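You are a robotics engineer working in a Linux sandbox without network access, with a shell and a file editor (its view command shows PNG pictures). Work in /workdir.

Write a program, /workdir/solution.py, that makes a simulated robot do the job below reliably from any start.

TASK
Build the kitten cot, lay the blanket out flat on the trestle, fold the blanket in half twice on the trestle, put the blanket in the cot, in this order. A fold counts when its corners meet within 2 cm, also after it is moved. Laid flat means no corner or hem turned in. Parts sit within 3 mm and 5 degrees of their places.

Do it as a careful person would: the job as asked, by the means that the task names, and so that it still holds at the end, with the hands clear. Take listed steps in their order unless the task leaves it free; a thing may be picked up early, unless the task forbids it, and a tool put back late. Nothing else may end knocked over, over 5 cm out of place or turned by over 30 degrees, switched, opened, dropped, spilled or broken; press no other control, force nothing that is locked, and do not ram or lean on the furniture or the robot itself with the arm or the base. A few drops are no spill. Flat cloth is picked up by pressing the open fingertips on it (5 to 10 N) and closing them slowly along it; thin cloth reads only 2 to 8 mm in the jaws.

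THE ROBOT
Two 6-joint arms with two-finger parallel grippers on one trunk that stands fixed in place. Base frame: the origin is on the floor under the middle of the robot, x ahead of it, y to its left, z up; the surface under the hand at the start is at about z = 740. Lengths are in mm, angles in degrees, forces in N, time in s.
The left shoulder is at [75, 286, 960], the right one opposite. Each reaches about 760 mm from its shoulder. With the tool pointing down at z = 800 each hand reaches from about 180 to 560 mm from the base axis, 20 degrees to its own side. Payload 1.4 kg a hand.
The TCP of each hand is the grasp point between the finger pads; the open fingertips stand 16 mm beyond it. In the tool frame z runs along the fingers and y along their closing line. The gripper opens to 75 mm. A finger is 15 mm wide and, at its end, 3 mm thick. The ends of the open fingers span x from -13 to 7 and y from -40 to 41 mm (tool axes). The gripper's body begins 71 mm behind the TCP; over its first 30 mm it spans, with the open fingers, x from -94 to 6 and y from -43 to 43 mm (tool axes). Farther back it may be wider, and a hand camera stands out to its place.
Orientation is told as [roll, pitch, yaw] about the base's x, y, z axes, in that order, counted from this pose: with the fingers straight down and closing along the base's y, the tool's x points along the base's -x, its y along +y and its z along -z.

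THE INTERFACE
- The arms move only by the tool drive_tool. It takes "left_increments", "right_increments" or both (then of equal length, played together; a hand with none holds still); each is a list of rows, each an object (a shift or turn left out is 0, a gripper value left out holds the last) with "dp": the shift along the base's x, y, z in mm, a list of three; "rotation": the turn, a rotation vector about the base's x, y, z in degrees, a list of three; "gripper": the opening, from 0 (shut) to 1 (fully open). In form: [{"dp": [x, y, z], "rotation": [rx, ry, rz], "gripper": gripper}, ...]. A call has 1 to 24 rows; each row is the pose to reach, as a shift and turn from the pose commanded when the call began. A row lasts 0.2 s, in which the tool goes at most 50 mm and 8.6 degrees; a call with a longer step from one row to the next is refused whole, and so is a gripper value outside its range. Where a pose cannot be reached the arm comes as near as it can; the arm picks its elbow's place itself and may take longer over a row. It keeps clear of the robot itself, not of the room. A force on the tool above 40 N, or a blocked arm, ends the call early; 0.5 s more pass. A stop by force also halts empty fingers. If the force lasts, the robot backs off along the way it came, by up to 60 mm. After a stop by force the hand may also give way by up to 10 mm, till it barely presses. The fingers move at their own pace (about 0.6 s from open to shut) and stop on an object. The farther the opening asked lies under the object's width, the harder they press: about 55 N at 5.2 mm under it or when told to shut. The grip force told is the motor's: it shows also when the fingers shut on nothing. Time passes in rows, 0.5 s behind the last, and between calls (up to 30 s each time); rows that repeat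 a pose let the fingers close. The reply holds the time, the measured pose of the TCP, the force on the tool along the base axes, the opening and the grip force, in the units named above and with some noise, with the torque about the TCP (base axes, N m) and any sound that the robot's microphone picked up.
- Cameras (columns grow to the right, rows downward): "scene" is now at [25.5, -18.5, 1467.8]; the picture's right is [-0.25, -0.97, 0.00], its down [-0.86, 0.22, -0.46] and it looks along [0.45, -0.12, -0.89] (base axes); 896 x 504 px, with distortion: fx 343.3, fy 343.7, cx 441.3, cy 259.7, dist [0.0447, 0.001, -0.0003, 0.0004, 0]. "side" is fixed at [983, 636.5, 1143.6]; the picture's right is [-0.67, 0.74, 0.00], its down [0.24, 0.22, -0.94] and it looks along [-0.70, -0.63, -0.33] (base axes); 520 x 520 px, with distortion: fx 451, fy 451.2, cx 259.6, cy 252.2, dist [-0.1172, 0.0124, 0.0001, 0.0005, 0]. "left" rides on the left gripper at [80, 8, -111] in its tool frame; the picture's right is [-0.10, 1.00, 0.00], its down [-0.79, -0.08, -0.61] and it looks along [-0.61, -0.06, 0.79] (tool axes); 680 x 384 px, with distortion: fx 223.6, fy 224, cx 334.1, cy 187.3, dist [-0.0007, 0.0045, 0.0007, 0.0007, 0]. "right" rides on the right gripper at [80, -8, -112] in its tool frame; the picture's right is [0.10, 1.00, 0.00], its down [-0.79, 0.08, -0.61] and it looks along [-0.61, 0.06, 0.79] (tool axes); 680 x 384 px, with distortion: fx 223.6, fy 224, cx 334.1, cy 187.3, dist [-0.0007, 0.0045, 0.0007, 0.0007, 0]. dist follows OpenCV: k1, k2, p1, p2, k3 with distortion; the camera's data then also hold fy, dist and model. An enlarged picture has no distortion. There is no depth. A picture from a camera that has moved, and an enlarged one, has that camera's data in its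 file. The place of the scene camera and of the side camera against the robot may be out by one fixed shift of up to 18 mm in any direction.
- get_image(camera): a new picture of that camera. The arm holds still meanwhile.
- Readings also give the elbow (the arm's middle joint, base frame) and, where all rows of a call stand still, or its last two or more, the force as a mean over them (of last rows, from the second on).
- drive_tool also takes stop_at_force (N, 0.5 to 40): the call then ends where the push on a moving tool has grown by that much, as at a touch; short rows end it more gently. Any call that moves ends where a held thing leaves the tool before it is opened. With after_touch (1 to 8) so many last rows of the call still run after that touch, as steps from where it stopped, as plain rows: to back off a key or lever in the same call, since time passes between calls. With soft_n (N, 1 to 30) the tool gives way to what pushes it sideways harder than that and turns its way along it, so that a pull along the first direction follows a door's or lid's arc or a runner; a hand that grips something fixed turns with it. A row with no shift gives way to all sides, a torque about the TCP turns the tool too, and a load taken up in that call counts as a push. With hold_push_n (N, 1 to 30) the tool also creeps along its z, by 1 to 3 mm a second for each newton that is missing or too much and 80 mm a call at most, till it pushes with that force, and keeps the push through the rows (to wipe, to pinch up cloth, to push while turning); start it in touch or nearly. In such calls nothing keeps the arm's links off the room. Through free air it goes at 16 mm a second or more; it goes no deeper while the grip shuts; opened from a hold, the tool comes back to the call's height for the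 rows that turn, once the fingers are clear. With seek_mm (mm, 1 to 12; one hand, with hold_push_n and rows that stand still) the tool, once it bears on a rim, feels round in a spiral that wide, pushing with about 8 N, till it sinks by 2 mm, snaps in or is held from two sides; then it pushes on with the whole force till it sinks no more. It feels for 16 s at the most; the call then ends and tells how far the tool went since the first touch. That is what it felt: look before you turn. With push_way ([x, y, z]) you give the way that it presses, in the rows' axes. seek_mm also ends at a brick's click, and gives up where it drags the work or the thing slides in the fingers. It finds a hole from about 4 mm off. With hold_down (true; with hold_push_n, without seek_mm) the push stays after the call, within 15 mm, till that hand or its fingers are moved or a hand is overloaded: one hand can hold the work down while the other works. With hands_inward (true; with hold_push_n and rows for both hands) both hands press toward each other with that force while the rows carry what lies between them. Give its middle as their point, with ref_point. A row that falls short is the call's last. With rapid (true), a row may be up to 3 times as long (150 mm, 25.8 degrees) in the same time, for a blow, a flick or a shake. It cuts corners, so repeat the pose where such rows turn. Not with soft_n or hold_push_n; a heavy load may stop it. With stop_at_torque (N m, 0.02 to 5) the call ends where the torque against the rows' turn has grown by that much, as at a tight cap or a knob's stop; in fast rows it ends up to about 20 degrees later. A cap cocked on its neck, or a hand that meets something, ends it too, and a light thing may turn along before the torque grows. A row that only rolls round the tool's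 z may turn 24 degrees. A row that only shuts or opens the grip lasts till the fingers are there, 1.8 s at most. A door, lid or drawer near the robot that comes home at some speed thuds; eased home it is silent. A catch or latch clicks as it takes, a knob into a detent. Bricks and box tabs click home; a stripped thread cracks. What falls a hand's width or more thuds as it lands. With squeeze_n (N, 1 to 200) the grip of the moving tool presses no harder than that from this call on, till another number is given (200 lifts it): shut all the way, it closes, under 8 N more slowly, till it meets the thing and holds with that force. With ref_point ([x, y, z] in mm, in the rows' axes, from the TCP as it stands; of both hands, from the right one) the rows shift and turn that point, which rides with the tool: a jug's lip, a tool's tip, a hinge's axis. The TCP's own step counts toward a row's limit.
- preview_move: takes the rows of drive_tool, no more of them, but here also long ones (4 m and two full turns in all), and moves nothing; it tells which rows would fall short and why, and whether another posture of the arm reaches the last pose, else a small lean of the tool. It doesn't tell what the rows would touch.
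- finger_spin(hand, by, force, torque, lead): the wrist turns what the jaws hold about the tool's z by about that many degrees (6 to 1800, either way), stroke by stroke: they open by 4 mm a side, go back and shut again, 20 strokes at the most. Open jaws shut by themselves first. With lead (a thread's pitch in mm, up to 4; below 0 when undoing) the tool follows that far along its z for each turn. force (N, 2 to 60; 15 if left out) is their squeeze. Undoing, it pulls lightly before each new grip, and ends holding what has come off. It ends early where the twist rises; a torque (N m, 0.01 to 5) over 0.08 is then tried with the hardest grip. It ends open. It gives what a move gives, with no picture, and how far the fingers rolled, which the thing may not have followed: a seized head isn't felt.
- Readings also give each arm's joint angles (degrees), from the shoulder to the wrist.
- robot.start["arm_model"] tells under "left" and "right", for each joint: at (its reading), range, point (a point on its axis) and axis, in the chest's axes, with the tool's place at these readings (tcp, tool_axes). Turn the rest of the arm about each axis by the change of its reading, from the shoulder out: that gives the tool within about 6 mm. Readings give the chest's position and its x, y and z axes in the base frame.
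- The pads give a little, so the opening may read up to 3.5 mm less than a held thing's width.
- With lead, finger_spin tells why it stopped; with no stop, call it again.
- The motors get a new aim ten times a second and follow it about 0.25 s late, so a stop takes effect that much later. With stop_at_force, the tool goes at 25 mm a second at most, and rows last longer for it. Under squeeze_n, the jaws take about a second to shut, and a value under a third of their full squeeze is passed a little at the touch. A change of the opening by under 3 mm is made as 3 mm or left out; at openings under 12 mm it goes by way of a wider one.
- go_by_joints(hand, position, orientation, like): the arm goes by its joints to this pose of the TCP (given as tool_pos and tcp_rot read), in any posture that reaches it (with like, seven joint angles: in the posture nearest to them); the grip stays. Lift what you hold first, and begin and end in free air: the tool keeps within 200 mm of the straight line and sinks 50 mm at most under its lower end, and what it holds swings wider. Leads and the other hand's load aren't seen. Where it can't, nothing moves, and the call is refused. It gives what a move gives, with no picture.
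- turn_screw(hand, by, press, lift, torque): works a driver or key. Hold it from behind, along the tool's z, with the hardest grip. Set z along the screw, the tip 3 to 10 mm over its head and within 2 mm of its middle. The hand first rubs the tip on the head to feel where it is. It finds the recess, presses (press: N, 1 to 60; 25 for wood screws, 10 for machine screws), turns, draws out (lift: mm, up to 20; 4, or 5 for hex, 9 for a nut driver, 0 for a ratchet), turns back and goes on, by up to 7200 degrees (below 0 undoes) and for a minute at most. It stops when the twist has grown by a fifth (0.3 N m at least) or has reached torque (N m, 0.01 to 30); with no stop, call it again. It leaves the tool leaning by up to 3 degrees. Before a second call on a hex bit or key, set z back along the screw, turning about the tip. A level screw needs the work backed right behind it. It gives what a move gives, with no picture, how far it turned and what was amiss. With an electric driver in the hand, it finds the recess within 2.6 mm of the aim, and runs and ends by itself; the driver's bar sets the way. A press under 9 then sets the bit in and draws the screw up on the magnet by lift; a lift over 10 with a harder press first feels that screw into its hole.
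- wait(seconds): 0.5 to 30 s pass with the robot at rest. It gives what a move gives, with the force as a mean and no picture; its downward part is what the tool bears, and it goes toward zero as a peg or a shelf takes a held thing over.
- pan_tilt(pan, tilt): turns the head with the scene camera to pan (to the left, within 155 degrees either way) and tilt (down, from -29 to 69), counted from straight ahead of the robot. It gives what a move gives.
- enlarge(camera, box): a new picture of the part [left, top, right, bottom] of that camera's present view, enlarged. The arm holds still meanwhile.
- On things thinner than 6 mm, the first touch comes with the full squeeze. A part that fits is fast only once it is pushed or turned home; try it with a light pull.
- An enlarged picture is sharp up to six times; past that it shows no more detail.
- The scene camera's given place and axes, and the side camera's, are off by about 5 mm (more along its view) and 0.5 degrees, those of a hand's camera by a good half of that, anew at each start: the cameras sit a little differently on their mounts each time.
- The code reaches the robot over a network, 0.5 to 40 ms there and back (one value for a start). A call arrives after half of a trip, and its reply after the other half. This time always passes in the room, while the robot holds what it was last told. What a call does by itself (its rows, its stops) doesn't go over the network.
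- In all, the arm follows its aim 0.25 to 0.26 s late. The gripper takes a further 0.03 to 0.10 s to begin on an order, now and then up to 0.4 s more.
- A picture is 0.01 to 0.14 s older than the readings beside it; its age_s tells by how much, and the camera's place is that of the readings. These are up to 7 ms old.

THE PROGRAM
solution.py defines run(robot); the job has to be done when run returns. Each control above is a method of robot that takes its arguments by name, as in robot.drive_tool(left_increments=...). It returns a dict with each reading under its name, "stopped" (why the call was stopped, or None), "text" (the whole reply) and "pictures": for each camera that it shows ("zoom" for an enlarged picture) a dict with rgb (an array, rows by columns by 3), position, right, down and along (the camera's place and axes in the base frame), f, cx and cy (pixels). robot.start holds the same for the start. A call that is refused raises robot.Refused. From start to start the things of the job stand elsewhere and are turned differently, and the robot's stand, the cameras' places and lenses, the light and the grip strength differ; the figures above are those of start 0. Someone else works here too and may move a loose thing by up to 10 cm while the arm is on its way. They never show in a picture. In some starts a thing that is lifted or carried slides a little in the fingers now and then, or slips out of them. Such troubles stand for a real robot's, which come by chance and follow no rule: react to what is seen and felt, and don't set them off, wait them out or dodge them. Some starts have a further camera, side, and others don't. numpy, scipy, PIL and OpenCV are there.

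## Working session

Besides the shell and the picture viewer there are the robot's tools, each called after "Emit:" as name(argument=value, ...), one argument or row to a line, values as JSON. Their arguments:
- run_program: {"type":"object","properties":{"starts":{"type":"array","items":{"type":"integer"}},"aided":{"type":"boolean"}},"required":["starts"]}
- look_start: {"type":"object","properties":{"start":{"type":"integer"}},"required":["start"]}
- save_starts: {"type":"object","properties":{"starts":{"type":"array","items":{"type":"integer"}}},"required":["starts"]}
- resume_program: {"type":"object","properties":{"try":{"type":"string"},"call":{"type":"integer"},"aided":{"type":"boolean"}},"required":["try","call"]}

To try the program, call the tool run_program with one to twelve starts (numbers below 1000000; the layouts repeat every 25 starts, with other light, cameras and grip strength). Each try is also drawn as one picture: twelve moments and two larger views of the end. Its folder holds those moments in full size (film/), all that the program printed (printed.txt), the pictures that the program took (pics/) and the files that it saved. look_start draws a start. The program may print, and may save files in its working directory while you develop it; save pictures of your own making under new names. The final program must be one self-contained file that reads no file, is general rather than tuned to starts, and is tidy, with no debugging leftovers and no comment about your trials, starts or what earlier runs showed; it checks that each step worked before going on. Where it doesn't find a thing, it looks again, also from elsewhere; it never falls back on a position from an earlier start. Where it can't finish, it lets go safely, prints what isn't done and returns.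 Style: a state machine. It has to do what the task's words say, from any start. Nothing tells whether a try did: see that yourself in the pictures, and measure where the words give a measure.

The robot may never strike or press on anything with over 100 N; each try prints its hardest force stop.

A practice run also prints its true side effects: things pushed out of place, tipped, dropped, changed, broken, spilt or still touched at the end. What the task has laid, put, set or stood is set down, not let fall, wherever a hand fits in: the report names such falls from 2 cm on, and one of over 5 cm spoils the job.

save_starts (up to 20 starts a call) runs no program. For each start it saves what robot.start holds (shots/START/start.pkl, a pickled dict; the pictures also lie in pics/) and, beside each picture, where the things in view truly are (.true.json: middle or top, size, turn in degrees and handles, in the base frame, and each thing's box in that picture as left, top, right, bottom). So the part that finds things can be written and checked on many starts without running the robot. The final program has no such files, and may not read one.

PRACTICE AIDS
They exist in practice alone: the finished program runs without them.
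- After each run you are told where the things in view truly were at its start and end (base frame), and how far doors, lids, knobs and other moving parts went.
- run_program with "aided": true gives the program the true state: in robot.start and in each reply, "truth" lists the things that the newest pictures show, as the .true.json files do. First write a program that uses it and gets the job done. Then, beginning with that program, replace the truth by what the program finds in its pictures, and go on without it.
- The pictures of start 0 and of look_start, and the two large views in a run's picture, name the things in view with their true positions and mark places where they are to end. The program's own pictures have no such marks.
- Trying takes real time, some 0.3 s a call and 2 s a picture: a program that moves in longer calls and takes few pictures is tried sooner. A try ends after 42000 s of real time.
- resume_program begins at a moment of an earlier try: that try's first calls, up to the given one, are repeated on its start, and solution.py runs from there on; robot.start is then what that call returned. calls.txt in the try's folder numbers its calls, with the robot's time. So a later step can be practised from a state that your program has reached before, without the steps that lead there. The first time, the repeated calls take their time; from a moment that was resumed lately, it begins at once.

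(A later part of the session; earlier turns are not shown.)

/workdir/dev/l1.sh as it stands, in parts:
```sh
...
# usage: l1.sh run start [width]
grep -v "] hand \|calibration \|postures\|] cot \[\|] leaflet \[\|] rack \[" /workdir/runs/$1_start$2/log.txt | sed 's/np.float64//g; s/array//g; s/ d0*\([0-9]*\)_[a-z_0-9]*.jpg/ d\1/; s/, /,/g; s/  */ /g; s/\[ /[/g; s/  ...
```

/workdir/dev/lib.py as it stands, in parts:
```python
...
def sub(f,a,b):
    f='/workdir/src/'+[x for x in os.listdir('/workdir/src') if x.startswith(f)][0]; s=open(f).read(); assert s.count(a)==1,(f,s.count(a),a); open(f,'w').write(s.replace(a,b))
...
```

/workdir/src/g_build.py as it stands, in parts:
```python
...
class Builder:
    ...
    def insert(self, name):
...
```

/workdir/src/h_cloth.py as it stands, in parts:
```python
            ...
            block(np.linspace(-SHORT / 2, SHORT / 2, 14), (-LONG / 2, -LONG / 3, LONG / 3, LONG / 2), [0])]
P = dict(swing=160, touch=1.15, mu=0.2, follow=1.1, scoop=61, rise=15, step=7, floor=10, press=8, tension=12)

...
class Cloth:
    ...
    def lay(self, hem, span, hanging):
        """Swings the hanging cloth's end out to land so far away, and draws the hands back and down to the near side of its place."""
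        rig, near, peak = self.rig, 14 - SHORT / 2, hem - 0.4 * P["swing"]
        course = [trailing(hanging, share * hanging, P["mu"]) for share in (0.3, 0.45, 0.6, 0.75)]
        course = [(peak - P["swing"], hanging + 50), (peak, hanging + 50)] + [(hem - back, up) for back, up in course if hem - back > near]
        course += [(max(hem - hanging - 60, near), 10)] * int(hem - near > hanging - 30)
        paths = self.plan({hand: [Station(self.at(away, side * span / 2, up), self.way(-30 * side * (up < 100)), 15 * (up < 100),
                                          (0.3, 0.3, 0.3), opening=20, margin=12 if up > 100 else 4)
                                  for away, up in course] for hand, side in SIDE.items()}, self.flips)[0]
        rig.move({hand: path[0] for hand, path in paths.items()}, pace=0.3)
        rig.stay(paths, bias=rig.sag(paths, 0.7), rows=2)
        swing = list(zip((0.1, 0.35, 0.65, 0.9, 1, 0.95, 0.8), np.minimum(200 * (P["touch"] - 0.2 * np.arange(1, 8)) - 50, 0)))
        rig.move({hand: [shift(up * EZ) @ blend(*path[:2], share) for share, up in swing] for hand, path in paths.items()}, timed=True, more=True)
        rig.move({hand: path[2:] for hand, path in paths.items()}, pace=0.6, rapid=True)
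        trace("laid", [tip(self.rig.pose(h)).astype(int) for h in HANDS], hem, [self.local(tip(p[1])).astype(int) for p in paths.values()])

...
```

View /tmp/m.png

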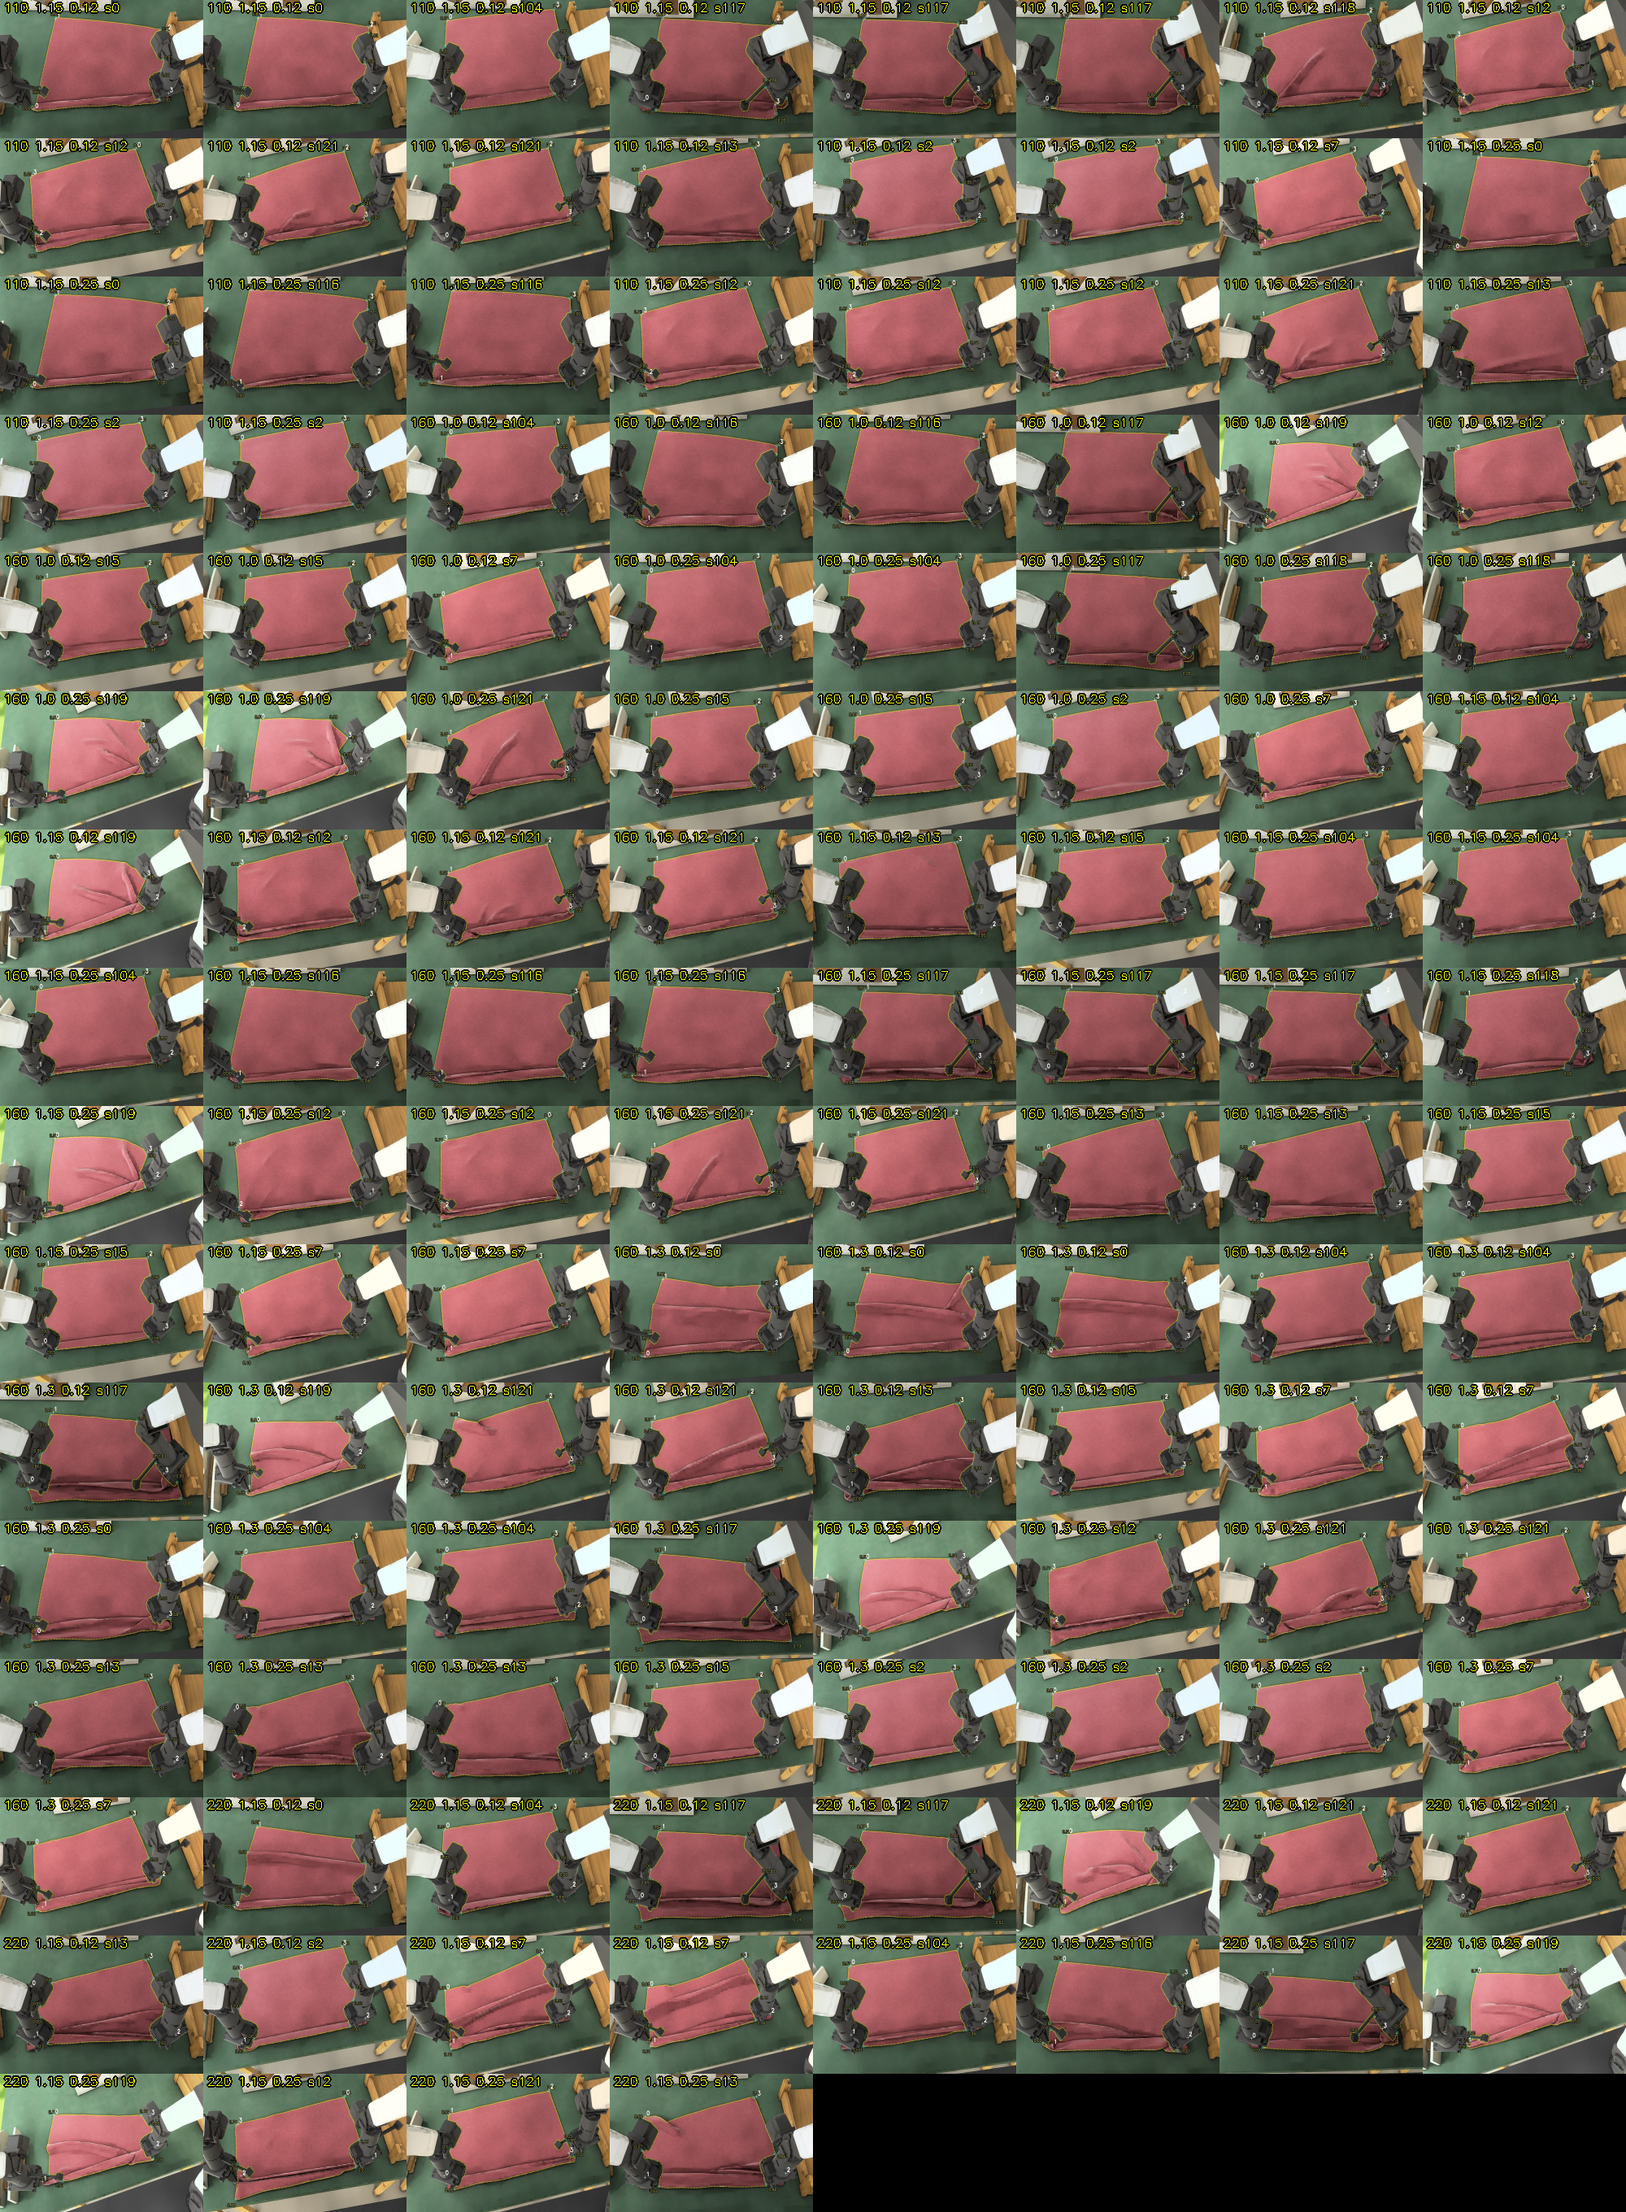

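```bash
cd /workdir && python3 - <<'E'
import sys; sys.path.insert(0,'dev')
from lib import *
sub('h','P = dict(swing=160, touch=1.15,','P = dict(swing=120, touch=1.0,')
sub('h','hem - 0.4 * P["swing"]','hem - 35')
E
cat src/g_build.py
```

```text
# ---------------------------------------------------------------- building the cot

ENTRY = POST_TOP - COT_FLOOR
FEET = block((-138, 138), (-SLOT_Y, SLOT_Y), [0])
FOOT_ENDS = block((-BOARD_HALF, BOARD_HALF), [0], [0])
FOOT_MARKS = block((-134, -80, 80, 134), [0], (0, 40))
JAWS, STAND_OFF = 34.0, shift(-70 * EZ)


def plate_grasps(xs, zs, tilts):
    """Tool poses that close on the faces of an upright plate, in the plate's frame."""
    x, z, tilt, flip = np.array(list(itertools.product(xs, zs, tilts, (0, 180))), float).T
    return frame(about(1, np.radians(tilt)) @ DOWN @ about(2, np.radians(flip)), np.c_[x, 0 * x, z])


RIBS, RIB_GRASPS = 28.0, RACK_SLOT["footboard"] @ plate_grasps([0], [6], range(-50, 51, 10)) @ shift(-TIP)


def on_board(name, points):
    flat = points.reshape(-1, 3)[:, ::2]
    hulls = [cv2.convexHull(part[:, ::2].astype(np.float32))[:, 0] for part in BOARDS[name]]
    return np.any([within(hull, flat) for hull in hulls], 0).reshape(points.shape[:-1])


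def board_points(name, step):
    points = block(np.linspace(-130, 130, round(260 / step) + 1), [0], np.arange(4, 150, step))
    return points[on_board(name, points)]


def board_grasps(name):
    """The grasps that have the pads on a board and keep its edge off the palm."""
    grasps = plate_grasps(range(-120, 121, 15), range(22, 135, 9), range(-96, 97, 12))
    pads = apply(grasps, [(6, 0, 17), (-6, 0, 17), (6, 0, -8), (-14, 0, -8)])
    grasps = grasps[(on_board(name, pads) & ((norm(pads - PAW) > 22) | (name != "headboard"))).all(1)]
    x, _, z = np.moveaxis((board_points(name, 7) - grasps[:, None, :3, 3]) @ grasps[:, :3, :3], -1, 0)
    return grasps[(z > np.where((x > -112) & (x < 22), -42, -85)).all(1)]


def strain(rig, hand, poses, boxes, opening=JAWS, margin=2.0):
    """How near tool poses are to the arm's limits and to obstacles; infinite where they can't be taken."""
    joints, slack = rig.solve(hand, poses)
    costs, fits = np.full(slack.shape, np.inf), slack > 3
    room = clearance(arm_balls(hand, joints[fits], opening), boxes) - margin
    costs[fits] = np.where(room > 0, (np.maximum(14 - slack[fits], 0) / 6) ** 2 + (np.maximum(10 - room, 0) / 8) ** 2, np.inf)
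    return costs


def insecurity(name, grasps, ups=EZ):
    """How far off centre grasps are, and how little a board may slide down in them."""
    above = apply(grasps, [6 * EZ]) + np.c_[[16, 24, 32, 40]] * np.reshape(ups, (-1, 1, 3))
    spare = on_board(name, above - 6 * EX) & on_board(name, above + 6 * EX)
    return (grasps[:, 0, 3] / 110) ** 2 + 0.3 * (~spare).sum(1) ** 2


def grasp_costs(rig, hand, name, place, grasps, lift, boxes):
    """The cost of taking a board from a place, or setting it down there, with each grasp."""
    poses = np.array([place @ grasps, shift(lift * EZ) @ place @ grasps, place @ grasps @ STAND_OFF])
    costs = np.full(len(grasps), np.inf)
    fits = (solve_arm(hand, poses)[1] > 3).all(0)
    costs[fits] = strain(rig, hand, poses[:, fits], boxes).max(0) + insecurity(name, grasps[fits])
    return costs


def astray(poses, place, marks=FEET):
    """How far any of a thing's marks is from where it would be in a place."""
    return norm(apply(poses, marks) - apply(place, marks)).max(-1)


def drags(rng, count, longest):
    """Random pulls on the cot's rails: where each takes hold, and the cot's poses as it slides."""
    holds = np.c_[rng.choice([-141.5, 141.5], count), np.clip(rng.uniform(-200, 200, count), -130, 130), np.full(count, 50)]
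    pulls = about(2, rng.uniform(0, 2 * np.pi, count))[..., 0] * longest / 4 * np.sqrt(rng.random((count, 1)))
    angles = np.cross(holds, pulls)[:, 2] / 195 ** 2
    step = frame(about(2, angles / 2)) @ frame(about(2, angles / 2), pulls)
    return holds, np.stack([np.linalg.matrix_power(step, k) for k in range(5)], 1)


def nudge(leaflet, table):
    """Where along its foot the leaflet is pushed to set it back a little and square it up, and its pose then."""
    far, gyration = 35.0, 225.0
    at = np.clip(-leaflet[:3, 0] @ table[:3, 0] * gyration ** 2 / far, -170, 170)
    return at, leaflet @ frame(about(2, at * far / gyration ** 2), (0, 80 + far, 0)) @ shift(-80 * EY)


def tilted(end, push, low, high, sway=(0, 0)):
    """A board's pose from its seat: pushed toward one end; that end and the other so high over the posts and so far aside."""
    slopes = np.degrees(end * np.array([0, high - low, sway[0] - sway[1]]) / BOARD_HALF / 2)
    return frame(turn(slopes), (end * push, np.mean(sway), ENTRY + (low + high) / 2))


def crowding(first, second):
    """How much two hands on one board are in each other's way."""
    balls = hand_balls(JAWS)
    return (np.maximum(40 - between(*((apply(grips, balls[:, :3]), balls[:, 3]) for grips in (first, second))), 0) / 12) ** 2


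def draw_lots(rng, costs, count):
    weights = np.exp(costs.min() - costs)
    return rng.choice(len(costs), count, p=weights / weights.sum())


class Builder:
    """Takes the boards from the rack, passes them from hand to hand and slides them into the cot's posts."""

    def __init__(self, rig, scene):
        self.rig, self.scene, self.rng = rig, scene, np.random.default_rng(0)
        self.grasps = {name: board_grasps(name) for name in BOARDS}
        self.holder = self.grip = self.spared = None
        self.placed = False

    def approach(self, hand, pose, opening=JAWS):
        self.rig.travel({hand: pose @ STAND_OFF}, self.scene.boxes(), {hand: opening})

    def take(self, hand, pose, thickness=9.5):
        """Moves the open fingers over a board, a rail or ribs and closes them; tells whether they hold it."""
        rig = self.rig
        rig.move({hand: pose @ STAND_OFF}, bias=rig.sag([hand]), rows=2, more=True)
        rig.move({hand: pose}, pace=0.5)
        rig.settle([hand], 2.5, 2)
        rig.stay([hand], {hand: 0})
        trace("took", hand, rig.gap(hand), (inverse(pose) @ rig.pose(hand))[:3, 3])
        if abs(rig.gap(hand) - thickness) < 5.5:
            return True
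        self.release(hand)
        return False

    def release(self, hand):
        rig = self.rig
        rig.move({hand: rig.pose(hand)}, bias=unbiased([hand]), more=True)
        rig.stay([hand], {hand: max(JAWS, rig.gap(hand) + 18)}, more=True)
        rig.load[hand] = ()
        rig.move({hand: rig.goal[hand] @ STAND_OFF})

    def free_for_cot(self, poses, margin):
        """Which poses have the cot on the trestle and clear of the other things."""
        scene = self.scene
        around = scene.boxes("cot", "table", *scene.seated)
        rim = np.concatenate([COT_RIM] + [apply(SEATS[name], part[::2]) for name in scene.seated for part in BOARDS[name]])
        brink = np.clip(astray(poses, scene.cot) / 4, 12, 36)[..., None, None]
        return (scene.on_table(apply(poses, FEET), brink).all(-1)
                & (around.distance(apply(poses, rim)).min(-1) > min(around.distance(apply(scene.cot, rim)).min(), margin)))

    def steer_cot(self, goal, tolerance):
        """Slides the cot to a pose in as many pulls as it takes; a pull turns it by about a degree in 5 mm at most."""
        def way_left(cot):
            far, turned = norm(cot[:2, 3] - goal[:2, 3]), 5 * abs(wrap(heading(cot[:3, 0]) - heading(goal[:3, 0])))
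            return max(far, turned) + 0.3 * min(far, turned)

        for pulls in range(7):
            trace("astray", astray(self.scene.cot, goal))
            if astray(self.scene.cot, goal) < tolerance + 3 * pulls:
                return
            self.drag_cot(lambda cot: way_left(cot) / 20, 8000, min(1.3 * way_left(self.scene.cot), 260))
        raise Trouble("the cot does not go where it is to be")

    def drag_cot(self, cost_of, count, longest=100):
        """Slides the cot by a rail to the pose of least cost that one pull can bring it to."""
        rig, scene = self.rig, self.scene
        holds, slides = drags(self.rng, count, longest)
        fits = self.free_for_cot(scene.cot @ slides[:, 1:], 8).all(1) & (BODY.distance(apply(scene.cot, holds)) > 75)
        if self.spared is not None:
            fits &= norm(holds - self.spared) > 150
        holds, slides, best = holds[fits], slides[fits], (np.inf, None, None)
        costs = np.array([cost_of(end) for end in scene.cot @ slides[:, -1]])
        for i, hand in itertools.product(np.argsort(costs)[:600], set(HANDS) - {self.holder}):
            if costs[i] >= best[0]:
                break
            grasps = frame(turn(EZ, 90), holds[i]) @ plate_grasps([0], [0], range(-60, 61, 10))
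            poses = scene.cot @ slides[i][:, None] @ grasps
            digging = poses[0, :, :3, 2] @ unit(poses[-1, 0, :3, 3] - poses[0, 0, :3, 3])
            strains = (strain(rig, hand, poses[0], scene.boxes("blanket"), margin=0)
                       + strain(rig, hand, np.r_[poses, poses @ STAND_OFF], scene.boxes("cot", "blanket", *scene.seated)).max(0)
                       + (1 + grasps[:, 2, 2]) + 20 * np.maximum(digging, 0) ** 2)
            if costs[i] + 0.3 * strains.min() < best[0]:
                best = costs[i] + 0.3 * strains.min(), hand, poses[:, np.argmin(strains)]
        cost, hand, poses = best
        if not np.isfinite(cost):
            raise Trouble("the cot can't be brought within reach")
        goal = poses[-1] @ inverse(poses[0]) @ scene.cot
        trace("drag", hand, cost, poses[0, :3, 3], poses[0, :3, 2], "to", goal[:3, 3], heading(goal[:3, 0]))
        scene.make_way(hand, poses)
        self.approach(hand, poses[0])
        before = scene.cot
        scene.find_cot()
        if apart(before, scene.cot)[0] < 5 and self.take(hand, poses[0]):
            try:
                rig.move({hand: poses[1:]}, pace=0.25)
                rig.settle([hand], 4, 2)
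            finally:
                scene.expect_cot(poses[np.argmin(norm(tip(poses) - tip(rig.pose(hand))))] @ inverse(poses[0]) @ scene.cot)
            self.release(hand)
        scene.find_cot()

    def slide_rack(self, goals):
        """Slides the empty rack, by a pair of its ribs, to the first of some poses that is within reach."""
        rig, scene = self.rig, self.scene
        for goal, hand in itertools.product(goals, HANDS):
            poses = np.array([scene.rack, goal])[:, None] @ RIB_GRASPS
            strains = strain(rig, hand, np.r_[poses, poses @ STAND_OFF], scene.boxes("rack", "blanket", *BOARDS), 50).max(0) + RIB_GRASPS[:, 2, 2]
            if strains.min() < 2:
                trace("slide rack", hand, goal[:3, 3], heading(goal[:3, 0]))
                scene.make_way(hand, poses[:, np.argmin(strains)])
                self.approach(hand, poses[0, np.argmin(strains)], RIBS + 20)
                if self.take(hand, poses[0, np.argmin(strains)], RIBS):
                    rig.move({hand: poses[1, np.argmin(strains)]}, pace=0.4)
                    scene.rack = goal
                    self.release(hand)
                return scene.find_empty_rack()
        raise Trouble("the rack is out of reach")

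    def nudge_leaflet(self):
        """Pushes the leaflet back by its foot, if a hand reaches it."""
        rig, scene = self.rig, self.scene
        at, goal = nudge(scene.leaflet, scene.table)
        points = [*apply(scene.leaflet, [(at, -25, 100), (at, -15, 32)]), *apply(goal, [(at, 10, 32), (at, -40, 100)])]
        stations, boxes = [Station(point, 0, care=(0, 0.2, 0.2), margin=2, give=0) for point in points], scene.boxes("leaflet", "blanket")
        _, paths, _ = min((plan_paths(rig, {hand: stations}, boxes) for hand in HANDS), key=lambda plan: plan[0])
        for hand, path in paths.items():
            trace("nudge", hand, at, scene.leaflet[:3, 3], goal[:3, 3], heading(goal[:3, 0]))
            scene.make_way(hand, path)
            rig.travel({hand: path[0]}, scene.boxes(), {hand: 0}, more=True)
            rig.move({hand: path[1]})
            rig.settle([hand], 4, 1)
            scene.leaflet = goal
            rig.move({hand: path[2]}, pace=0.15, more=True)
            rig.move({hand: path[3]})
            scene.rest(which=2)
            rig.look()
            scene.find_leaflet()

    def seat_costs(self, name, hand, cot, grasps):
        boxes = self.scene.boxes("cot", name, *self.scene.seated) + Boxes((cot, part) for part in COT_BOXES)
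        return grasp_costs(self.rig, hand, name, cot @ SEATS[name], grasps, ENTRY + 14, boxes)

    def bring_within_reach(self, name):
        def reach(cot):
            cramped = max(54 - BODY.distance(apply(cot @ SEATS[name], FOOT_MARKS + 90 * EZ)).min(), 0) / 8
            return cramped + min(np.sort(self.seat_costs(name, hand, cot, self.grasps[name]))[3] for hand in HANDS)

        scene = self.scene
        for allowed in (1.8, 2.6, 3.0, 3.5, 4.5):
            trace("reach", reach(scene.cot))
            if reach(scene.cot) < allowed:
                return
            self.drag_cot(lambda cot: reach(cot) + astray(cot, scene.cot) / 200,
                          300 if np.isfinite(reach(scene.cot)) else 1500)
        raise Trouble("the posts stay out of reach")

    def meeting_costs(self, name, places, grips):
        """How awkward it is for both hands to hold a board in each of these poses."""
        scene, eye = self.scene, self.rig.view.eye
        solved = {hand: self.rig.solve(hand, places @ [grip, grip @ STAND_OFF]) for hand, grip in grips.items()}
        slack = np.min([slack for _, slack in solved.values()], (0, 1))
        fits = np.flatnonzero(slack > 6)[:1500]
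        costs, places = np.full(len(places), np.inf), places[fits]
        balls = [arm_balls(hand, solved[hand][0][0, fits], JAWS) for hand in HANDS]
        points, boxes = apply(places, board_points(name, 45)), scene.boxes()
        backed = [arm_balls(hand, solved[hand][0][1, fits], JAWS) for hand in reversed(HANDS)]
        room = np.min([between(*balls), *map(between, balls, backed), boxes.distance(points).min(1)]
                      + [clearance(b, boxes) for b in balls + backed], 0)
        behind = eye + (points - eye) * (eye[2] - TABLE_Z) / (eye[2] - points[..., 2:])
        seen = ((np.minimum(*(sight(eye, behind, b) for b in balls)) > 5) & (behind[..., 0] > 220)
                & scene.on_table(behind) & (scene.boxes("table", "cot", "blanket").distance(behind) > 20))
        facing = np.abs((places[:, :3, 1] * unit(places[:, :3, 3] - eye)).sum(1))
        costs[fits] = ((np.maximum(40 - room, 0) / 12) ** 2 + (np.maximum(22 - slack[fits], 0) / 8) ** 2
                       + 3 * (1 - seen.mean(1)) + 4 * np.maximum(0.45 - facing, 0) + 1 - places[:, 2, 2]
                       + 0.5 * (1 - places[:, :3, 0] @ scene.cot[:3, 0])
                       + 0.5 * sum(insecurity(name, grip[fits], places[:, 2, :3]) for grip in grips.values()))
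        return costs

    def meeting(self, name, hand, grips, costs):
        """The best way to pass a board on: its cost, the giver's grip, the board's pose and the taker's grip."""
        cot, rng, count, grasps = self.scene.cot, self.rng, 40000, self.grasps[name]
        ends = self.seat_costs(name, OTHER[hand], cot, grasps)
        if ends.min() > max(4.5, self.seat_costs(name, hand, cot, grasps).min()):
            wanted = self.meeting(name, OTHER[hand], grasps, 3 * insecurity(name, grasps))[1]
            ends = 8 + (norm(apply(grasps, HAND_MARKS) - apply(wanted, HAND_MARKS)).max(1) / 30) ** 2
        i, j = np.unique([draw_lots(rng, costs / 5, 20000), draw_lots(rng, ends / 5, 20000)], axis=1)
        costs = costs[i] + ends[j]
        pairs = draw_lots(rng, costs + crowding(grips[i], grasps[j]), count)
        draws = rng.uniform((240, -250, 860, -35, -35, -180), (460, 250, 1020, 35, 35, 180), (count, 6))
        for spread in (1.0, 0.6, 0.3, 0.0):
            places = frame(Rotation.from_euler("xyz", draws[:, 3:], True).as_matrix(), draws[:, :3])
            totals = costs[pairs] + self.meeting_costs(name, places, {hand: grips[i[pairs]], OTHER[hand]: grasps[j[pairs]]})
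            best = np.repeat(np.argsort(totals)[:40], 25)
            pairs, draws = pairs[best], draws[best] + spread * rng.normal(0, (30, 30, 20, 8, 8, 10), (len(best), 6))
        return totals[best[0]], grips[i[pairs[0]]], places[best[0]], grasps[j[pairs[0]]]

    def hold(self, name, hand, grip):
        self.holder, self.grip = hand, grip
        points = apply(inverse(grip), board_points(name, 28))
        self.rig.load[hand] = np.c_[points, np.full(len(points), 8)]

    def watch(self, name, lookout=None):
        """Measures how the board sits in the hand."""
        rig, hand = self.rig, self.holder
        if rig.gap(hand) < 4:
            raise Trouble("the %s slipped out" % name)
        guess = rig.pose(hand) @ inverse(self.grip)
        pose = self.scene.see_board(name, guess, ((0.5, 6, 0.5), (10, 1.5, 10)), lookout)
        if pose is not None:
            grip = inverse(pose) @ rig.pose(hand)
            if ((pose - guess) @ self.grip)[2, 3] < 10 and abs(grip[1, 3]) < 11:
                self.hold(name, hand, grip)

    def fetch(self, name):
        rig, scene, grasps, options = self.rig, self.scene, self.grasps[name], []
        place = scene.boards[name]
        lift = 50 if place[2, 3] < TABLE_Z + 18 else TABLE_Z + POST_TOP + 20 - place[2, 3]
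        for hand in HANDS:
            costs = grasp_costs(rig, hand, name, place, grasps, lift, scene.boxes(name))
            if np.isfinite(costs).any():
                direct = costs + self.seat_costs(name, hand, scene.cot, grasps)
                cost, grip, _, _ = self.meeting(name, hand, grasps, costs)
                options += [(direct.min(), hand, grasps[np.argmin(direct)]), (cost + 1, hand, grip)]
        cost, hand, grip = min(options, key=lambda option: option[0], default=(np.inf, None, None))
        if not np.isfinite(cost):
            raise Trouble("the %s is out of reach" % name)
        trace("fetch", name, hand, cost, grip[:3, 3], grip[:3, 2])
        scene.make_way(hand, [place @ grip])
        self.approach(hand, place @ grip)
        seen = scene.see_board(name, place, ((1, 0.3, 3), (10, 10, 1)))
        if (seen is not None and apart(seen, place)[0] > 12) or not self.take(hand, place @ grip):
            raise Trouble("the %s is not where it was" % name)
        del scene.boards[name]
        self.placed = False
        self.hold(name, hand, inverse(place) @ rig.pose(hand))
        rig.move({hand: shift(lift * EZ) @ rig.goal[hand]}, pace=0.25, bias={hand: rig.bias[hand] + rig.lean(hand, 2 * EZ)})
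        self.watch(name)

    def can_insert(self, name):
        return self.seat_costs(name, self.holder, self.scene.cot, self.grip[None])[0] < 7

    def pass_on(self, name):
        rig, scene, giver, taker = self.rig, self.scene, self.holder, OTHER[self.holder]
        cost, _, place, grip = self.meeting(name, giver, self.grip[None], np.zeros(1))
        if cost > 25:
            raise Trouble("the hands can't meet")
        trace("meeting", cost, place[:3, 3], place[:3, 0], place[:3, 2], grip[:3, 3], grip[:3, 2])
        scene.make_way(giver, [place @ self.grip])
        rig.travel({giver: place @ self.grip}, scene.boxes())
        self.watch(name)
        rig.move({giver: place @ self.grip}, bias=rig.sag([giver]))
        self.approach(taker, place @ grip)
        self.watch(name)
        place = rig.pose(giver) @ inverse(self.grip)
        if not self.take(taker, place @ grip):
            raise Trouble("the other hand missed the %s" % name)
        self.hold(name, taker, self.grip @ inverse(rig.pose(giver)) @ rig.pose(taker))
        self.release(giver)
        scene.rest([giver], 2)

    def feet(self, name):
        """How far the two ends of the held board's foot are from their places, in the cot's axes."""
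        pose = inverse(self.scene.cot @ SEATS[name]) @ self.rig.pose(self.holder) @ inverse(self.grip)
        return apply(pose, FOOT_ENDS) - FOOT_ENDS

    def post_lookout(self, name):
        """Puts the free hand where its camera sees the foot of the held board and both posts."""
        rig, scene, hand = self.rig, self.scene, OTHER[self.holder]
        seat, view = scene.cot @ SEATS[name], rig.hand_views[hand]
        marks = apply(seat, FOOT_MARKS * (1, 1, 2) + ENTRY * EZ)
        fingers = hand_balls(75.0)[len(HAND_BALLS):]
        open_view = (~shade(view, (fingers[:, :3], fingers[:, 3]), 4)).view(np.uint8)
        joints = self.rng.uniform((-45, -10, 25, -70, -70, -100), (45, 85, 140, 75, 70, 100), (60000, 6))
        joints[:, 0] += heading(seat[:3, 3] - ARM_BASE[hand])
        tools = tool_pose(hand, joints)
        eyes = apply(tools, [view.eye])
        ways = unit(apply(inverse(seat), eyes[:, 0]) - ENTRY * EZ)
        pixels = view.pixels((marks - tools[:, None, :3, 3]) @ tools[:, :3, :3])
        costs = (norm(eyes[:, 0] - seat[:3, 3]) / 250 + 12 * np.maximum(0.65 - np.abs(ways[:, 1]), 0) ** 2
                 + 10 * (ways[:, 2] - 0.38) ** 2 + 20 * (tools[:, 2, 3] < TABLE_Z + 90)
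                 + 20 * ~view.shows(pixels, 60).all(1) + 12 * (1 - sample(open_view, pixels).mean(1))
                 + 2 * (norm(eyes[:, 0] - apply(rig.goal[hand], view.eye)) < 70))
        fits = np.argsort(costs)[:800]
        joints, eyes, costs = joints[fits], eyes[fits], costs[fits]
        own = arm_balls(hand, joints)
        room, seen = clearance(own, scene.boxes()), sight(eyes, marks, own)
        for height in (0, ENTRY + 25):
            posture = solve_arm(self.holder, seat @ shift(height * EZ) @ self.grip)[0]
            room = np.minimum(room, between(own, arm_balls(self.holder, posture, JAWS, rig.load[self.holder])) - 25)
            seen = np.minimum(seen, sight(eyes, marks, arm_balls(self.holder, posture, 9)))
        costs += (np.maximum(50 - room, 0) / 12) ** 2 + 6 * (seen < 6).mean(1)
        trace("lookout", costs.min(), apply(inverse(seat), eyes[np.argmin(costs), 0]), room[np.argmin(costs)], seen[np.argmin(costs)].min())
        rig.travel({hand: tool_pose(hand, joints[np.argmin(costs)])}, scene.boxes(), {hand: 75})

    def bring(self, name, poses, **options):
        """Moves the held board through poses that are given from its seat."""
        self.rig.move({self.holder: self.scene.cot @ SEATS[name] @ poses @ self.grip}, **options)

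    def line_up(self, name, end, push, low, high):
        """Brings the board to a pose over the slots as exactly as the soft joints allow."""
        rig, hand, pose = self.rig, self.holder, tilted(end, push, low, high)
        self.bring(name, pose, pace=0.3)
        self.watch(name, OTHER[hand])
        for _ in range(4):
            self.bring(name, pose, bias=rig.sag([hand], 0.7))
            trace("feet", self.feet(name).ravel())
            if (np.abs(self.feet(name) + FOOT_ENDS - apply(pose, FOOT_ENDS)) < (2.5, 1.7, 4)).all():
                break

    def slide_in(self, name):
        """Sets first one end of the board into its slot, then the other, and lowers it; tells whether it is down."""
        rig, hand, aim = self.rig, self.holder, 0.0
        wiggle = np.c_[np.linspace(0, 1, 12), 4.5 * np.sin(np.arange(1, 13) * np.pi / 2)]
        for attempt in range(8):
            if attempt > 1:
                self.scene.find_cot()
            back, aside = self.rng.uniform((3, -3), (9, 3)) if attempt > 2 else (4.5, 0)
            self.watch(name, OTHER[hand])
            feet = self.feet(name)
            inside = feet[:, 2] < ENTRY - 10
            trace("state", feet.ravel(), board=name)
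            if (np.abs(feet[inside, :2]) > (11, 6)).any():
                self.bring(name, tilted(1, 0, 20, 20), pace=0.3)
            elif feet[:, 2].max() < 8:
                return True
            elif inside.all():
                for height in (feet[:, 2].min() - 12, 4, -2, -4):
                    if self.feet(name)[:, 2].max() > 4:
                        self.bring(name, shift(max(height, -4) * EZ), pace=0.15, bias=rig.sag([hand], 0.5))
            elif inside.any():
                end = 1 if inside[1] else -1
                self.line_up(name, end, 1, -24, 8)
                self.bring(name, [tilted(end, 4, -26, 4 - 32 * share, (0, aside + sway)) for share, sway in wiggle], rows=14)
            else:
                end = 1 if self.grip[0, 3] > 20 else -1
                aim = np.clip(aim - 0.7 * feet[(end + 1) // 2, 1] + aside, -4, 4) * (attempt > 0)
                self.line_up(name, end, -back, 8, 40)
                self.bring(name, [tilted(end, back * (share - 1), 4 - 28 * share, 36 - 26 * share, (aim + sway, aim + sway))
                                  for share, sway in wiggle], rows=14)
        return False

    def insert(self, name):
        rig, scene, hand = self.rig, self.scene, self.holder
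        scene.make_way(hand, [scene.cot @ SEATS[name] @ self.grip])
        rig.travel({hand: scene.cot @ SEATS[name] @ tilted(1, 0, 40, 40) @ self.grip}, scene.boxes())
        scene.find_cot()
        rig.stay([hand], bias=rig.sag([hand]), more=True)
        self.post_lookout(name)
        if not self.slide_in(name):
            raise Trouble("the %s does not go into the posts" % name)
        self.holder, self.placed, scene.boards[name] = None, True, scene.cot @ SEATS[name]
        scene.rest([OTHER[hand]], 2)
        self.release(hand)

    def check_seat(self, name):
        scene = self.scene
        scene.step_aside(HANDS, apply(scene.boards[name], board_points(name, 45)))
        scene.find_cot()
        seat = scene.cot @ SEATS[name]
        pose = scene.see_board(name, seat, ((0.5, 5, 0.3), (2, 0.7, 10)))
        if pose is None:
            raise Trouble("the %s is not in its posts" % name)
        scene.boards[name] = pose
        trace("seat", *apart(pose, seat), board=name)
        if np.less(apart(pose, seat), (12, 3.5)).all():
            scene.seated.append(name)
            scene.boards[name], self.placed = seat, False

    def back_off(self):
        """Frees the hands that hold no board, and lifts a held board clear of the posts."""
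        rig = self.rig
        if self.holder and rig.gap(self.holder) < 4:
            self.holder = None
        for hand in sorted(HANDS, key=lambda hand: hand == self.holder):
            with contextlib.suppress(Trouble):
                if hand == self.holder:
                    low = apply(rig.pose(hand), rig.load[hand][:, :3])[:, 2].min()
                    rig.move({hand: shift(max(TABLE_Z + POST_TOP + 30 - low, 0) * EZ) @ rig.pose(hand)}, {hand: 0}, pace=0.3)
                elif rig.gap(hand) < JAWS + 5:
                    self.release(hand)

    def put_back(self, name):
        """Stands the held board in the rack again."""
        rig, hand = self.rig, self.holder
        poses = self.scene.rack @ RACK_SLOT[name] @ frame(about(2, np.array([0, np.pi]))) @ self.grip
        pose = poses[np.argmax(rig.solve(hand, poses)[1])]
        with contextlib.suppress(Trouble):
            self.scene.make_way(hand, [pose])
            rig.travel({hand: shift(50 * EZ) @ pose}, self.scene.boxes())
            rig.settle([hand])
            rig.move({hand: pose}, pace=0.2)
        self.release(hand)
```

```bash
cd /workdir && grep -v "^checkpoint\| view \|   #" runs/121_start122/log.txt | cut -c1-230 | sed 's/ r=[0-9]*//; s/  */ /g' | head -90; sed -n 1,45p src/b_shapes.py
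```

```text
[7 t=7.8] cot [ 431.6 -363. 742.8] -90.28 0.94 
[7 t=7.8] leaflet [637.7 45.4 740. ] -82.21 0.78 0.64 
[10 t=7.8] rack [477. 344.9 741.8] 2.86 0.61 0.74 
[11 t=12.1] postures left 196 
[13 t=16.7] hand left [-2.1 3.2 9.3] 0.83 
[13 t=16.7] calibration left 1 [ 2.7 9.5 4.6 0.1 -0.1 -0.1 1.9 -1.2 3.1] 1.60 
[15 t=20.4] hand left [ 1.8 3. -4.3] 0.87 
[15 t=20.4] calibration left 2 [ 4.4 12.2 3. 0.1 -0. -0. 1.8 -1.2 3.3] 3.96 
[17 t=23.0] hand left [-1.4 0.7 -2.2] 0.73 
[17 t=23.0] calibration left 3 [ 6.5 12.8 3. 0.1 0.1 -0. 2.2 -1.4 2.8] 5.04 
[19 t=27.3] hand left [ 4.6 -1. -1.1] 0.87 
[19 t=27.3] calibration left 4 [ 6.8 13.7 2.3 0.1 0.2 0.1 1.6 -2.1 3.2] 7.76 
[21 t=31.2] hand left [-2.4 -1.6 1.7] 0.66 
[21 t=31.2] calibration left 5 [ 6. 13.7 1.8 0.1 0.2 0.1 1.5 -2.1 3.7] 8.67 
[23 t=35.2] hand left [-1.2 0.8 -2.3] 0.87 
[23 t=35.2] calibration left 6 [ 6.8 14.1 1. 0.1 0.2 0. 1.8 -2.2 3.5] 9.88 
[25 t=38.1] hand left [ 0.5 -2.5 -0.5] 0.93 
[25 t=38.1] calibration left 7 [ 7.1 14. 1.4 0.1 0.3 0.1 1.6 -2.2 3.2] 12.56 
[27 t=44.8] postures right 257 
[29 t=49.2] hand right [-9.5 7.4 -2. ] 0.77 
[29 t=49.2] calibration right 1 [-7.9 8.1 -1.4 0.2 0. 0.1 -0.3 -0.4 3.8] 1.62 
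[31 t=53.2] hand right [3.4 0.5 0.7] 0.85 
[31 t=53.2] calibration right 2 [-6. 6.9 -2. 0.1 0.1 -0. -0.2 -0.1 4.4] 3.75 
[33 t=55.9] hand right [-0.3 -0.7 3.6] 0.90 
[33 t=55.9] calibration right 3 [-5.8 7.2 -2. -0. 0.1 0.1 -0.4 -0.1 4.5] 5.28 
[35 t=58.6] hand right [-0.3 0.4 3.4] 0.83 
[35 t=58.6] calibration right 4 [-6.3 8.4 -1.1 -0.1 0.1 0. -0.5 -0.3 4.6] 6.44 
[37 t=62.3] hand right [-0.9 1.7 -3.1] 0.71 
[37 t=62.3] calibration right 5 [-4.5 9.4 -2.1 -0.1 0.1 -0.1 0.1 -0.5 5.2] 7.74 
[40 t=69.2] hand right [-0.5 0.9 1.5] 0.88 
[40 t=69.2] calibration right 6 [-4.4 9.5 -2.3 -0.1 0.1 -0.1 0.1 -0.5 5.7] 8.33 
[42 t=71.7] hand right [-0.3 0. 0. ] 0.87 
[42 t=71.7] calibration right 7 [-4.3 9.3 -2.4 -0.1 0.1 -0.1 0. -0.5 5.7] 8.84 
[44 t=78.0] STATE FETCH_BOARD 
[44 t=78.0] reach inf 
[44 t=78.0] drag right 8.44 [ 300. -504.5 790. ] [ 0.3 -0. -0.9] to [ 520.2 -398.9 740. ] -62.04 
[46 t=85.3] cot [ 428.5 -363.5 740. ] -90.27 0.94 
[48 t=88.6] took right 11.70 [-2. -2. 0.9] 
[53 t=97.2] cot [ 514.4 -394.4 740. ] -60.99 0.91 
[53 t=97.2] reach 2.75 
[53 t=97.2] drag right 0.65 [ 479.7 -251.9 790. ] [ 0.2 0.1 -1. ] to [ 505.8 -405.4 740. ] -58.55 
[55 t=102.1] cot [ 514.2 -394.6 740. ] -61.03 0.90 
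[58 t=106.1] took right 12.00 [ 0.4 -2.2 0.5] 
[63 t=111.3] cot [ 507.4 -397.4 740. ] -58.53 0.92 
[63 t=111.3] reach 0.59 
[63 t=111.3] fetch headboard left 5.67 [ 60. 0. 103.] [ 0.2 0. -1. ] 
[65 t=116.8] board headboard 0.99 [-0.6 0.1 0.2] [0.3 0.1 0.2] ERR [ 1.2 -0.6 2.4] 0.58 d001_board.jpg
[69 t=121.5] took left 8.50 [ 1.7 -0.3 3. ] 
[71 t=123.5] board headboard 0.99 [-0.7 -0.4 -0.1] [0.4 0.2 0. ] ERR [ 1.2 -0.5 2.4] 0.51 d002_board.jpg
[71 t=123.5] STATE PASS_BOARD 
[71 t=123.5] meeting 3.47 [472.1 205.4 991.3] [0.8 0.5 0.1] [-0.4 0.5 0.8] [-105. -0. 58.] [ 0.9 0. -0.5] 
[73 t=128.5] board headboard 0.97 [-2.4 -0.9 -1.7] [ 0.4 -0.1 -0.3] ERR [ 2.9 -0.6 2.1] 0.09 d003_board.jpg
[76 t=133.6] board headboard 0.95 [ 0.1 -0.4 -0.2] [-0. 0. -0.1] ERR [ 3.2 -0.3 2.2] 0.03 d004_board.jpg
[79 t=137.5] took right 8.50 [-0.1 -0.1 0.6] 
[81 t=143.3] STATE PASS_BOARD 
[81 t=143.3] STATE INSERT_BOARD 
[83 t=147.1] cot [ 507.9 -397. 740. ] -58.54 0.87 
[83 t=147.1] lookout 4.59 [-390.2 250. 234.9] 54.92 -5.23 
[87 t=155.3] board headboard 0.95 [-4.6 -2.7 -2.1] [0.3 0.2 0.2] ERR [-0.9 -0.7 0.2] -0.02 d005_board.jpg
[88 t=155.3] state [-4.4 -4.7 91.5 -4.4 -4.8 87.8] TRUE [-2.5 -4.2 89.5] 0.00 1 
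[91 t=157.0] board headboard 0.93 [ 2.4 -1.5 -0.2] [-0.2 0.2 -0.4] ERR [-1.2 -1.1 -0.4] 0.33 d006_board.jpg
[92 t=158.1] feet [ 5.7 -0.3 63.8 3.9 -2.1 95. ] 
[93 t=158.8] feet [ 6.2 -0.6 62.8 4.4 -2.3 93.9] 
[94 t=159.6] feet [ 5.1 -1.4 60.9 3.1 -0.3 93.3] 
[95 t=160.3] feet [ 5.6 -1.1 62.9 3.6 0.4 95.4] 
[98 t=163.7] board headboard 0.94 [-0.3 0.7 1.3] [ 0.1 -0. 0.1] ERR [-1.1 -1.3 0. ] -0.26 d007_board.jpg
[99 t=163.7] state [ 4.9 5.6 56.7 1.7 4.3 98.3] TRUE [-7.1 3.4 76.5] 0.00 9 
[102 t=165.6] board headboard 0.93 [-2.1 1.1 -0.7] [ 0.1 -0.1 0.2] ERR [-1.2 -0.6 0. ] 0.51 d008_board.jpg
[103 t=166.7] feet [ 6. 1.2 70.1 3.9 2.5 103.3] 
[104 t=167.5] feet [ 5.4 0.6 67.5 3.4 0.9 100. ] 
[106 t=170.8] cot [ 507.5 -397.1 740. ] -58.42 0.89 
[108 t=170.8] board headboard 0.97 [ 1.7 -2. -0.2] [-0.1 0.3 -0.3] ERR [-0.5 -0.7 0.1] 0.13 d009_board.jpg
[109 t=170.8] state [ 3.5 -0.7 36.5 1.7 -4.7 67.7] TRUE [-5.5 -3.5 51.5] -1.00 7 
[112 t=172.3] board headboard 0.94 [ 1.3 -0.7 -0.7] [-0.2 -0.1 0.1] ERR [-0.3 -0.3 0.1] 0.71 d010_board.jpg
[113 t=173.4] feet [ 1.9 -1.4 33.3 -0. -2.9 65.5] 
[114 t=174.1] feet [ 1.8 -1.3 33.7 -0.1 -3.2 66.3] 
[115 t=174.9] feet [ 1.7 -1.3 33. -0.3 -3.2 66. ] 
[116 t=175.6] feet [ 2. -1.2 31.1 -0.1 -1.9 64.5] 
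[118 t=179.0] cot [ 506.3 -394.1 740. ] -57.79 0.89 
[120 t=179.0] board headboard 0.93 [-0.4 1.7 1. ] [ 0.6 -0.2 0.4] ERR [ 1.1 -1.2 1.1] 0.10 d011_board.jpg
[121 t=179.0] state [-0.2 -0.3 32.6 -0.2 0.2 36.7] TRUE [-2.3 1.6 33.5] 0.00 1 
[125 t=183.6] cot [ 506.3 -393.8 740. ] -57.76 0.90 
[127 t=183.6] board headboard 0.89 [0.2 0.2 0.7] [ 0. -0.1 -0. ] ERR [ 1.5 -1.2 0.9] 0.23 d012_board.jpg
[128 t=183.6] state [ 0.2 -0.4 1. 0.2 0.7 1.8] TRUE [-1.5 1.1 0.5] 0.00 0 
[131 t=193.4] STATE CHECK_BOARD 
[133 t=197.2] cot [ 506.3 -394. 740. ] -57.88 0.97 
[134 t=197.2] board headboard 0.99 [-0.3 0.2 -0.3] [ 0.1 0.3 -0.1] ERR [ 2.1 -0.1 -0.8] -0.08 d013_board.jpg
[135 t=197.2] seat 0.46 0.30 TRUE [-2. 0.2 0.5] 0.00 0 
[135 t=197.2] STATE FETCH_BOARD 
[135 t=197.2] reach 0.02 


# ---------------------------------------------------------------- rigid shapes and their outlines

def block(xs, ys, zs):
    return np.array(list(itertools.product(xs, ys, zs)), float)


def plate(outline, thickness=9.0):
    return np.array([(x, y, z) for x, z in outline for y in (-thickness / 2, thickness / 2)], float)


def mirrored(outline):
    return list(outline) + [(-x, z) for x, z in outline]


COT_FLOOR, POST_TOP, SLOT_Y, BOARD_HALF = 28.0, 85.0, 172.0, 134.0
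COT = [block((-136, 136), (-188, 188), (20, COT_FLOOR))] + [
    part * (sx, sy, 1) for sx in (-1, 1) for sy in (-1, 1) for part in (
        block((136, 147), (0, 157), (12, 59)), block((135.5, 149), (156.5, 188), (0, POST_TOP)),
        block((125.5, 136), (156.5, 166), (COT_FLOOR, POST_TOP)),
        block((125.5, 136), (178, 188), (COT_FLOOR, POST_TOP)))]
COT_BOXES = [block((-136, 136), (-188, 188), (0, COT_FLOOR))] + [
    part * (sx, 1, 1) for sx in (-1, 1) for part in (
        block((136, 147), (-157, 157), (0, 59)), block((125.5, 149), (156.5, 188), (0, POST_TOP)),
        block((125.5, 149), (-188, -156.5), (0, POST_TOP)))]
COT_RIM = np.r_[block((-149, 149), np.linspace(-188, 188, 9), [20]), block(np.linspace(-149, 149, 7), (-188, 188), [20])]
BOARDS = {
    "headboard": [plate(mirrored([(133, 0), (134, 5), (134, 61), (84.5, 111), (41, 114), (0, 115.5)]))]
    + [plate([(84.5 * s, 111), (75 * s, 149), (41 * s, 114), (60 * s, 100)]) for s in (-1, 1)],
    "footboard": [plate(mirrored([(133, 0), (134, 5), (134, 61), (67, 67.5), (0, 70)]))],
}
PAW = np.array([0.0, 0.0, 72.0])
SEATS = {"headboard": shift(0, SLOT_Y, COT_FLOOR), "footboard": shift(0, -SLOT_Y, COT_FLOOR)}
RACK = block((-80, 80), (-47, 47), (0, 26))
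EMPTY_RACK = [block((-80, 80), (-47, 47), (0, 6))] + [block((-75, 75), (y - 4, y + 4), (6, 26)) for y in (-35, -15, 15, 35)]
RACK_SLOT = {"headboard": shift(0, 25, 6), "footboard": shift(0, -25, 6)}
LEAFLET = [np.array([(x, y, z) for x in (-210, 210) for y, z in ((0, 0), (3, 0), (133, 265), (136, 265))], float)]
FOOT_LINE = block(np.linspace(-210, 210, 15), [0], [0])


def gripper_shape(hand, gap):
    """The finger ends and the hand camera, and the parts of the hand that may hide them."""
    inner, side = gap / 2 + 0.3, SIDE[hand]
    levels = ((15.4, -5.6, 2.1), (-12.6, -29.4, 7.5), (-28.6, -43.1, 14.5))
```

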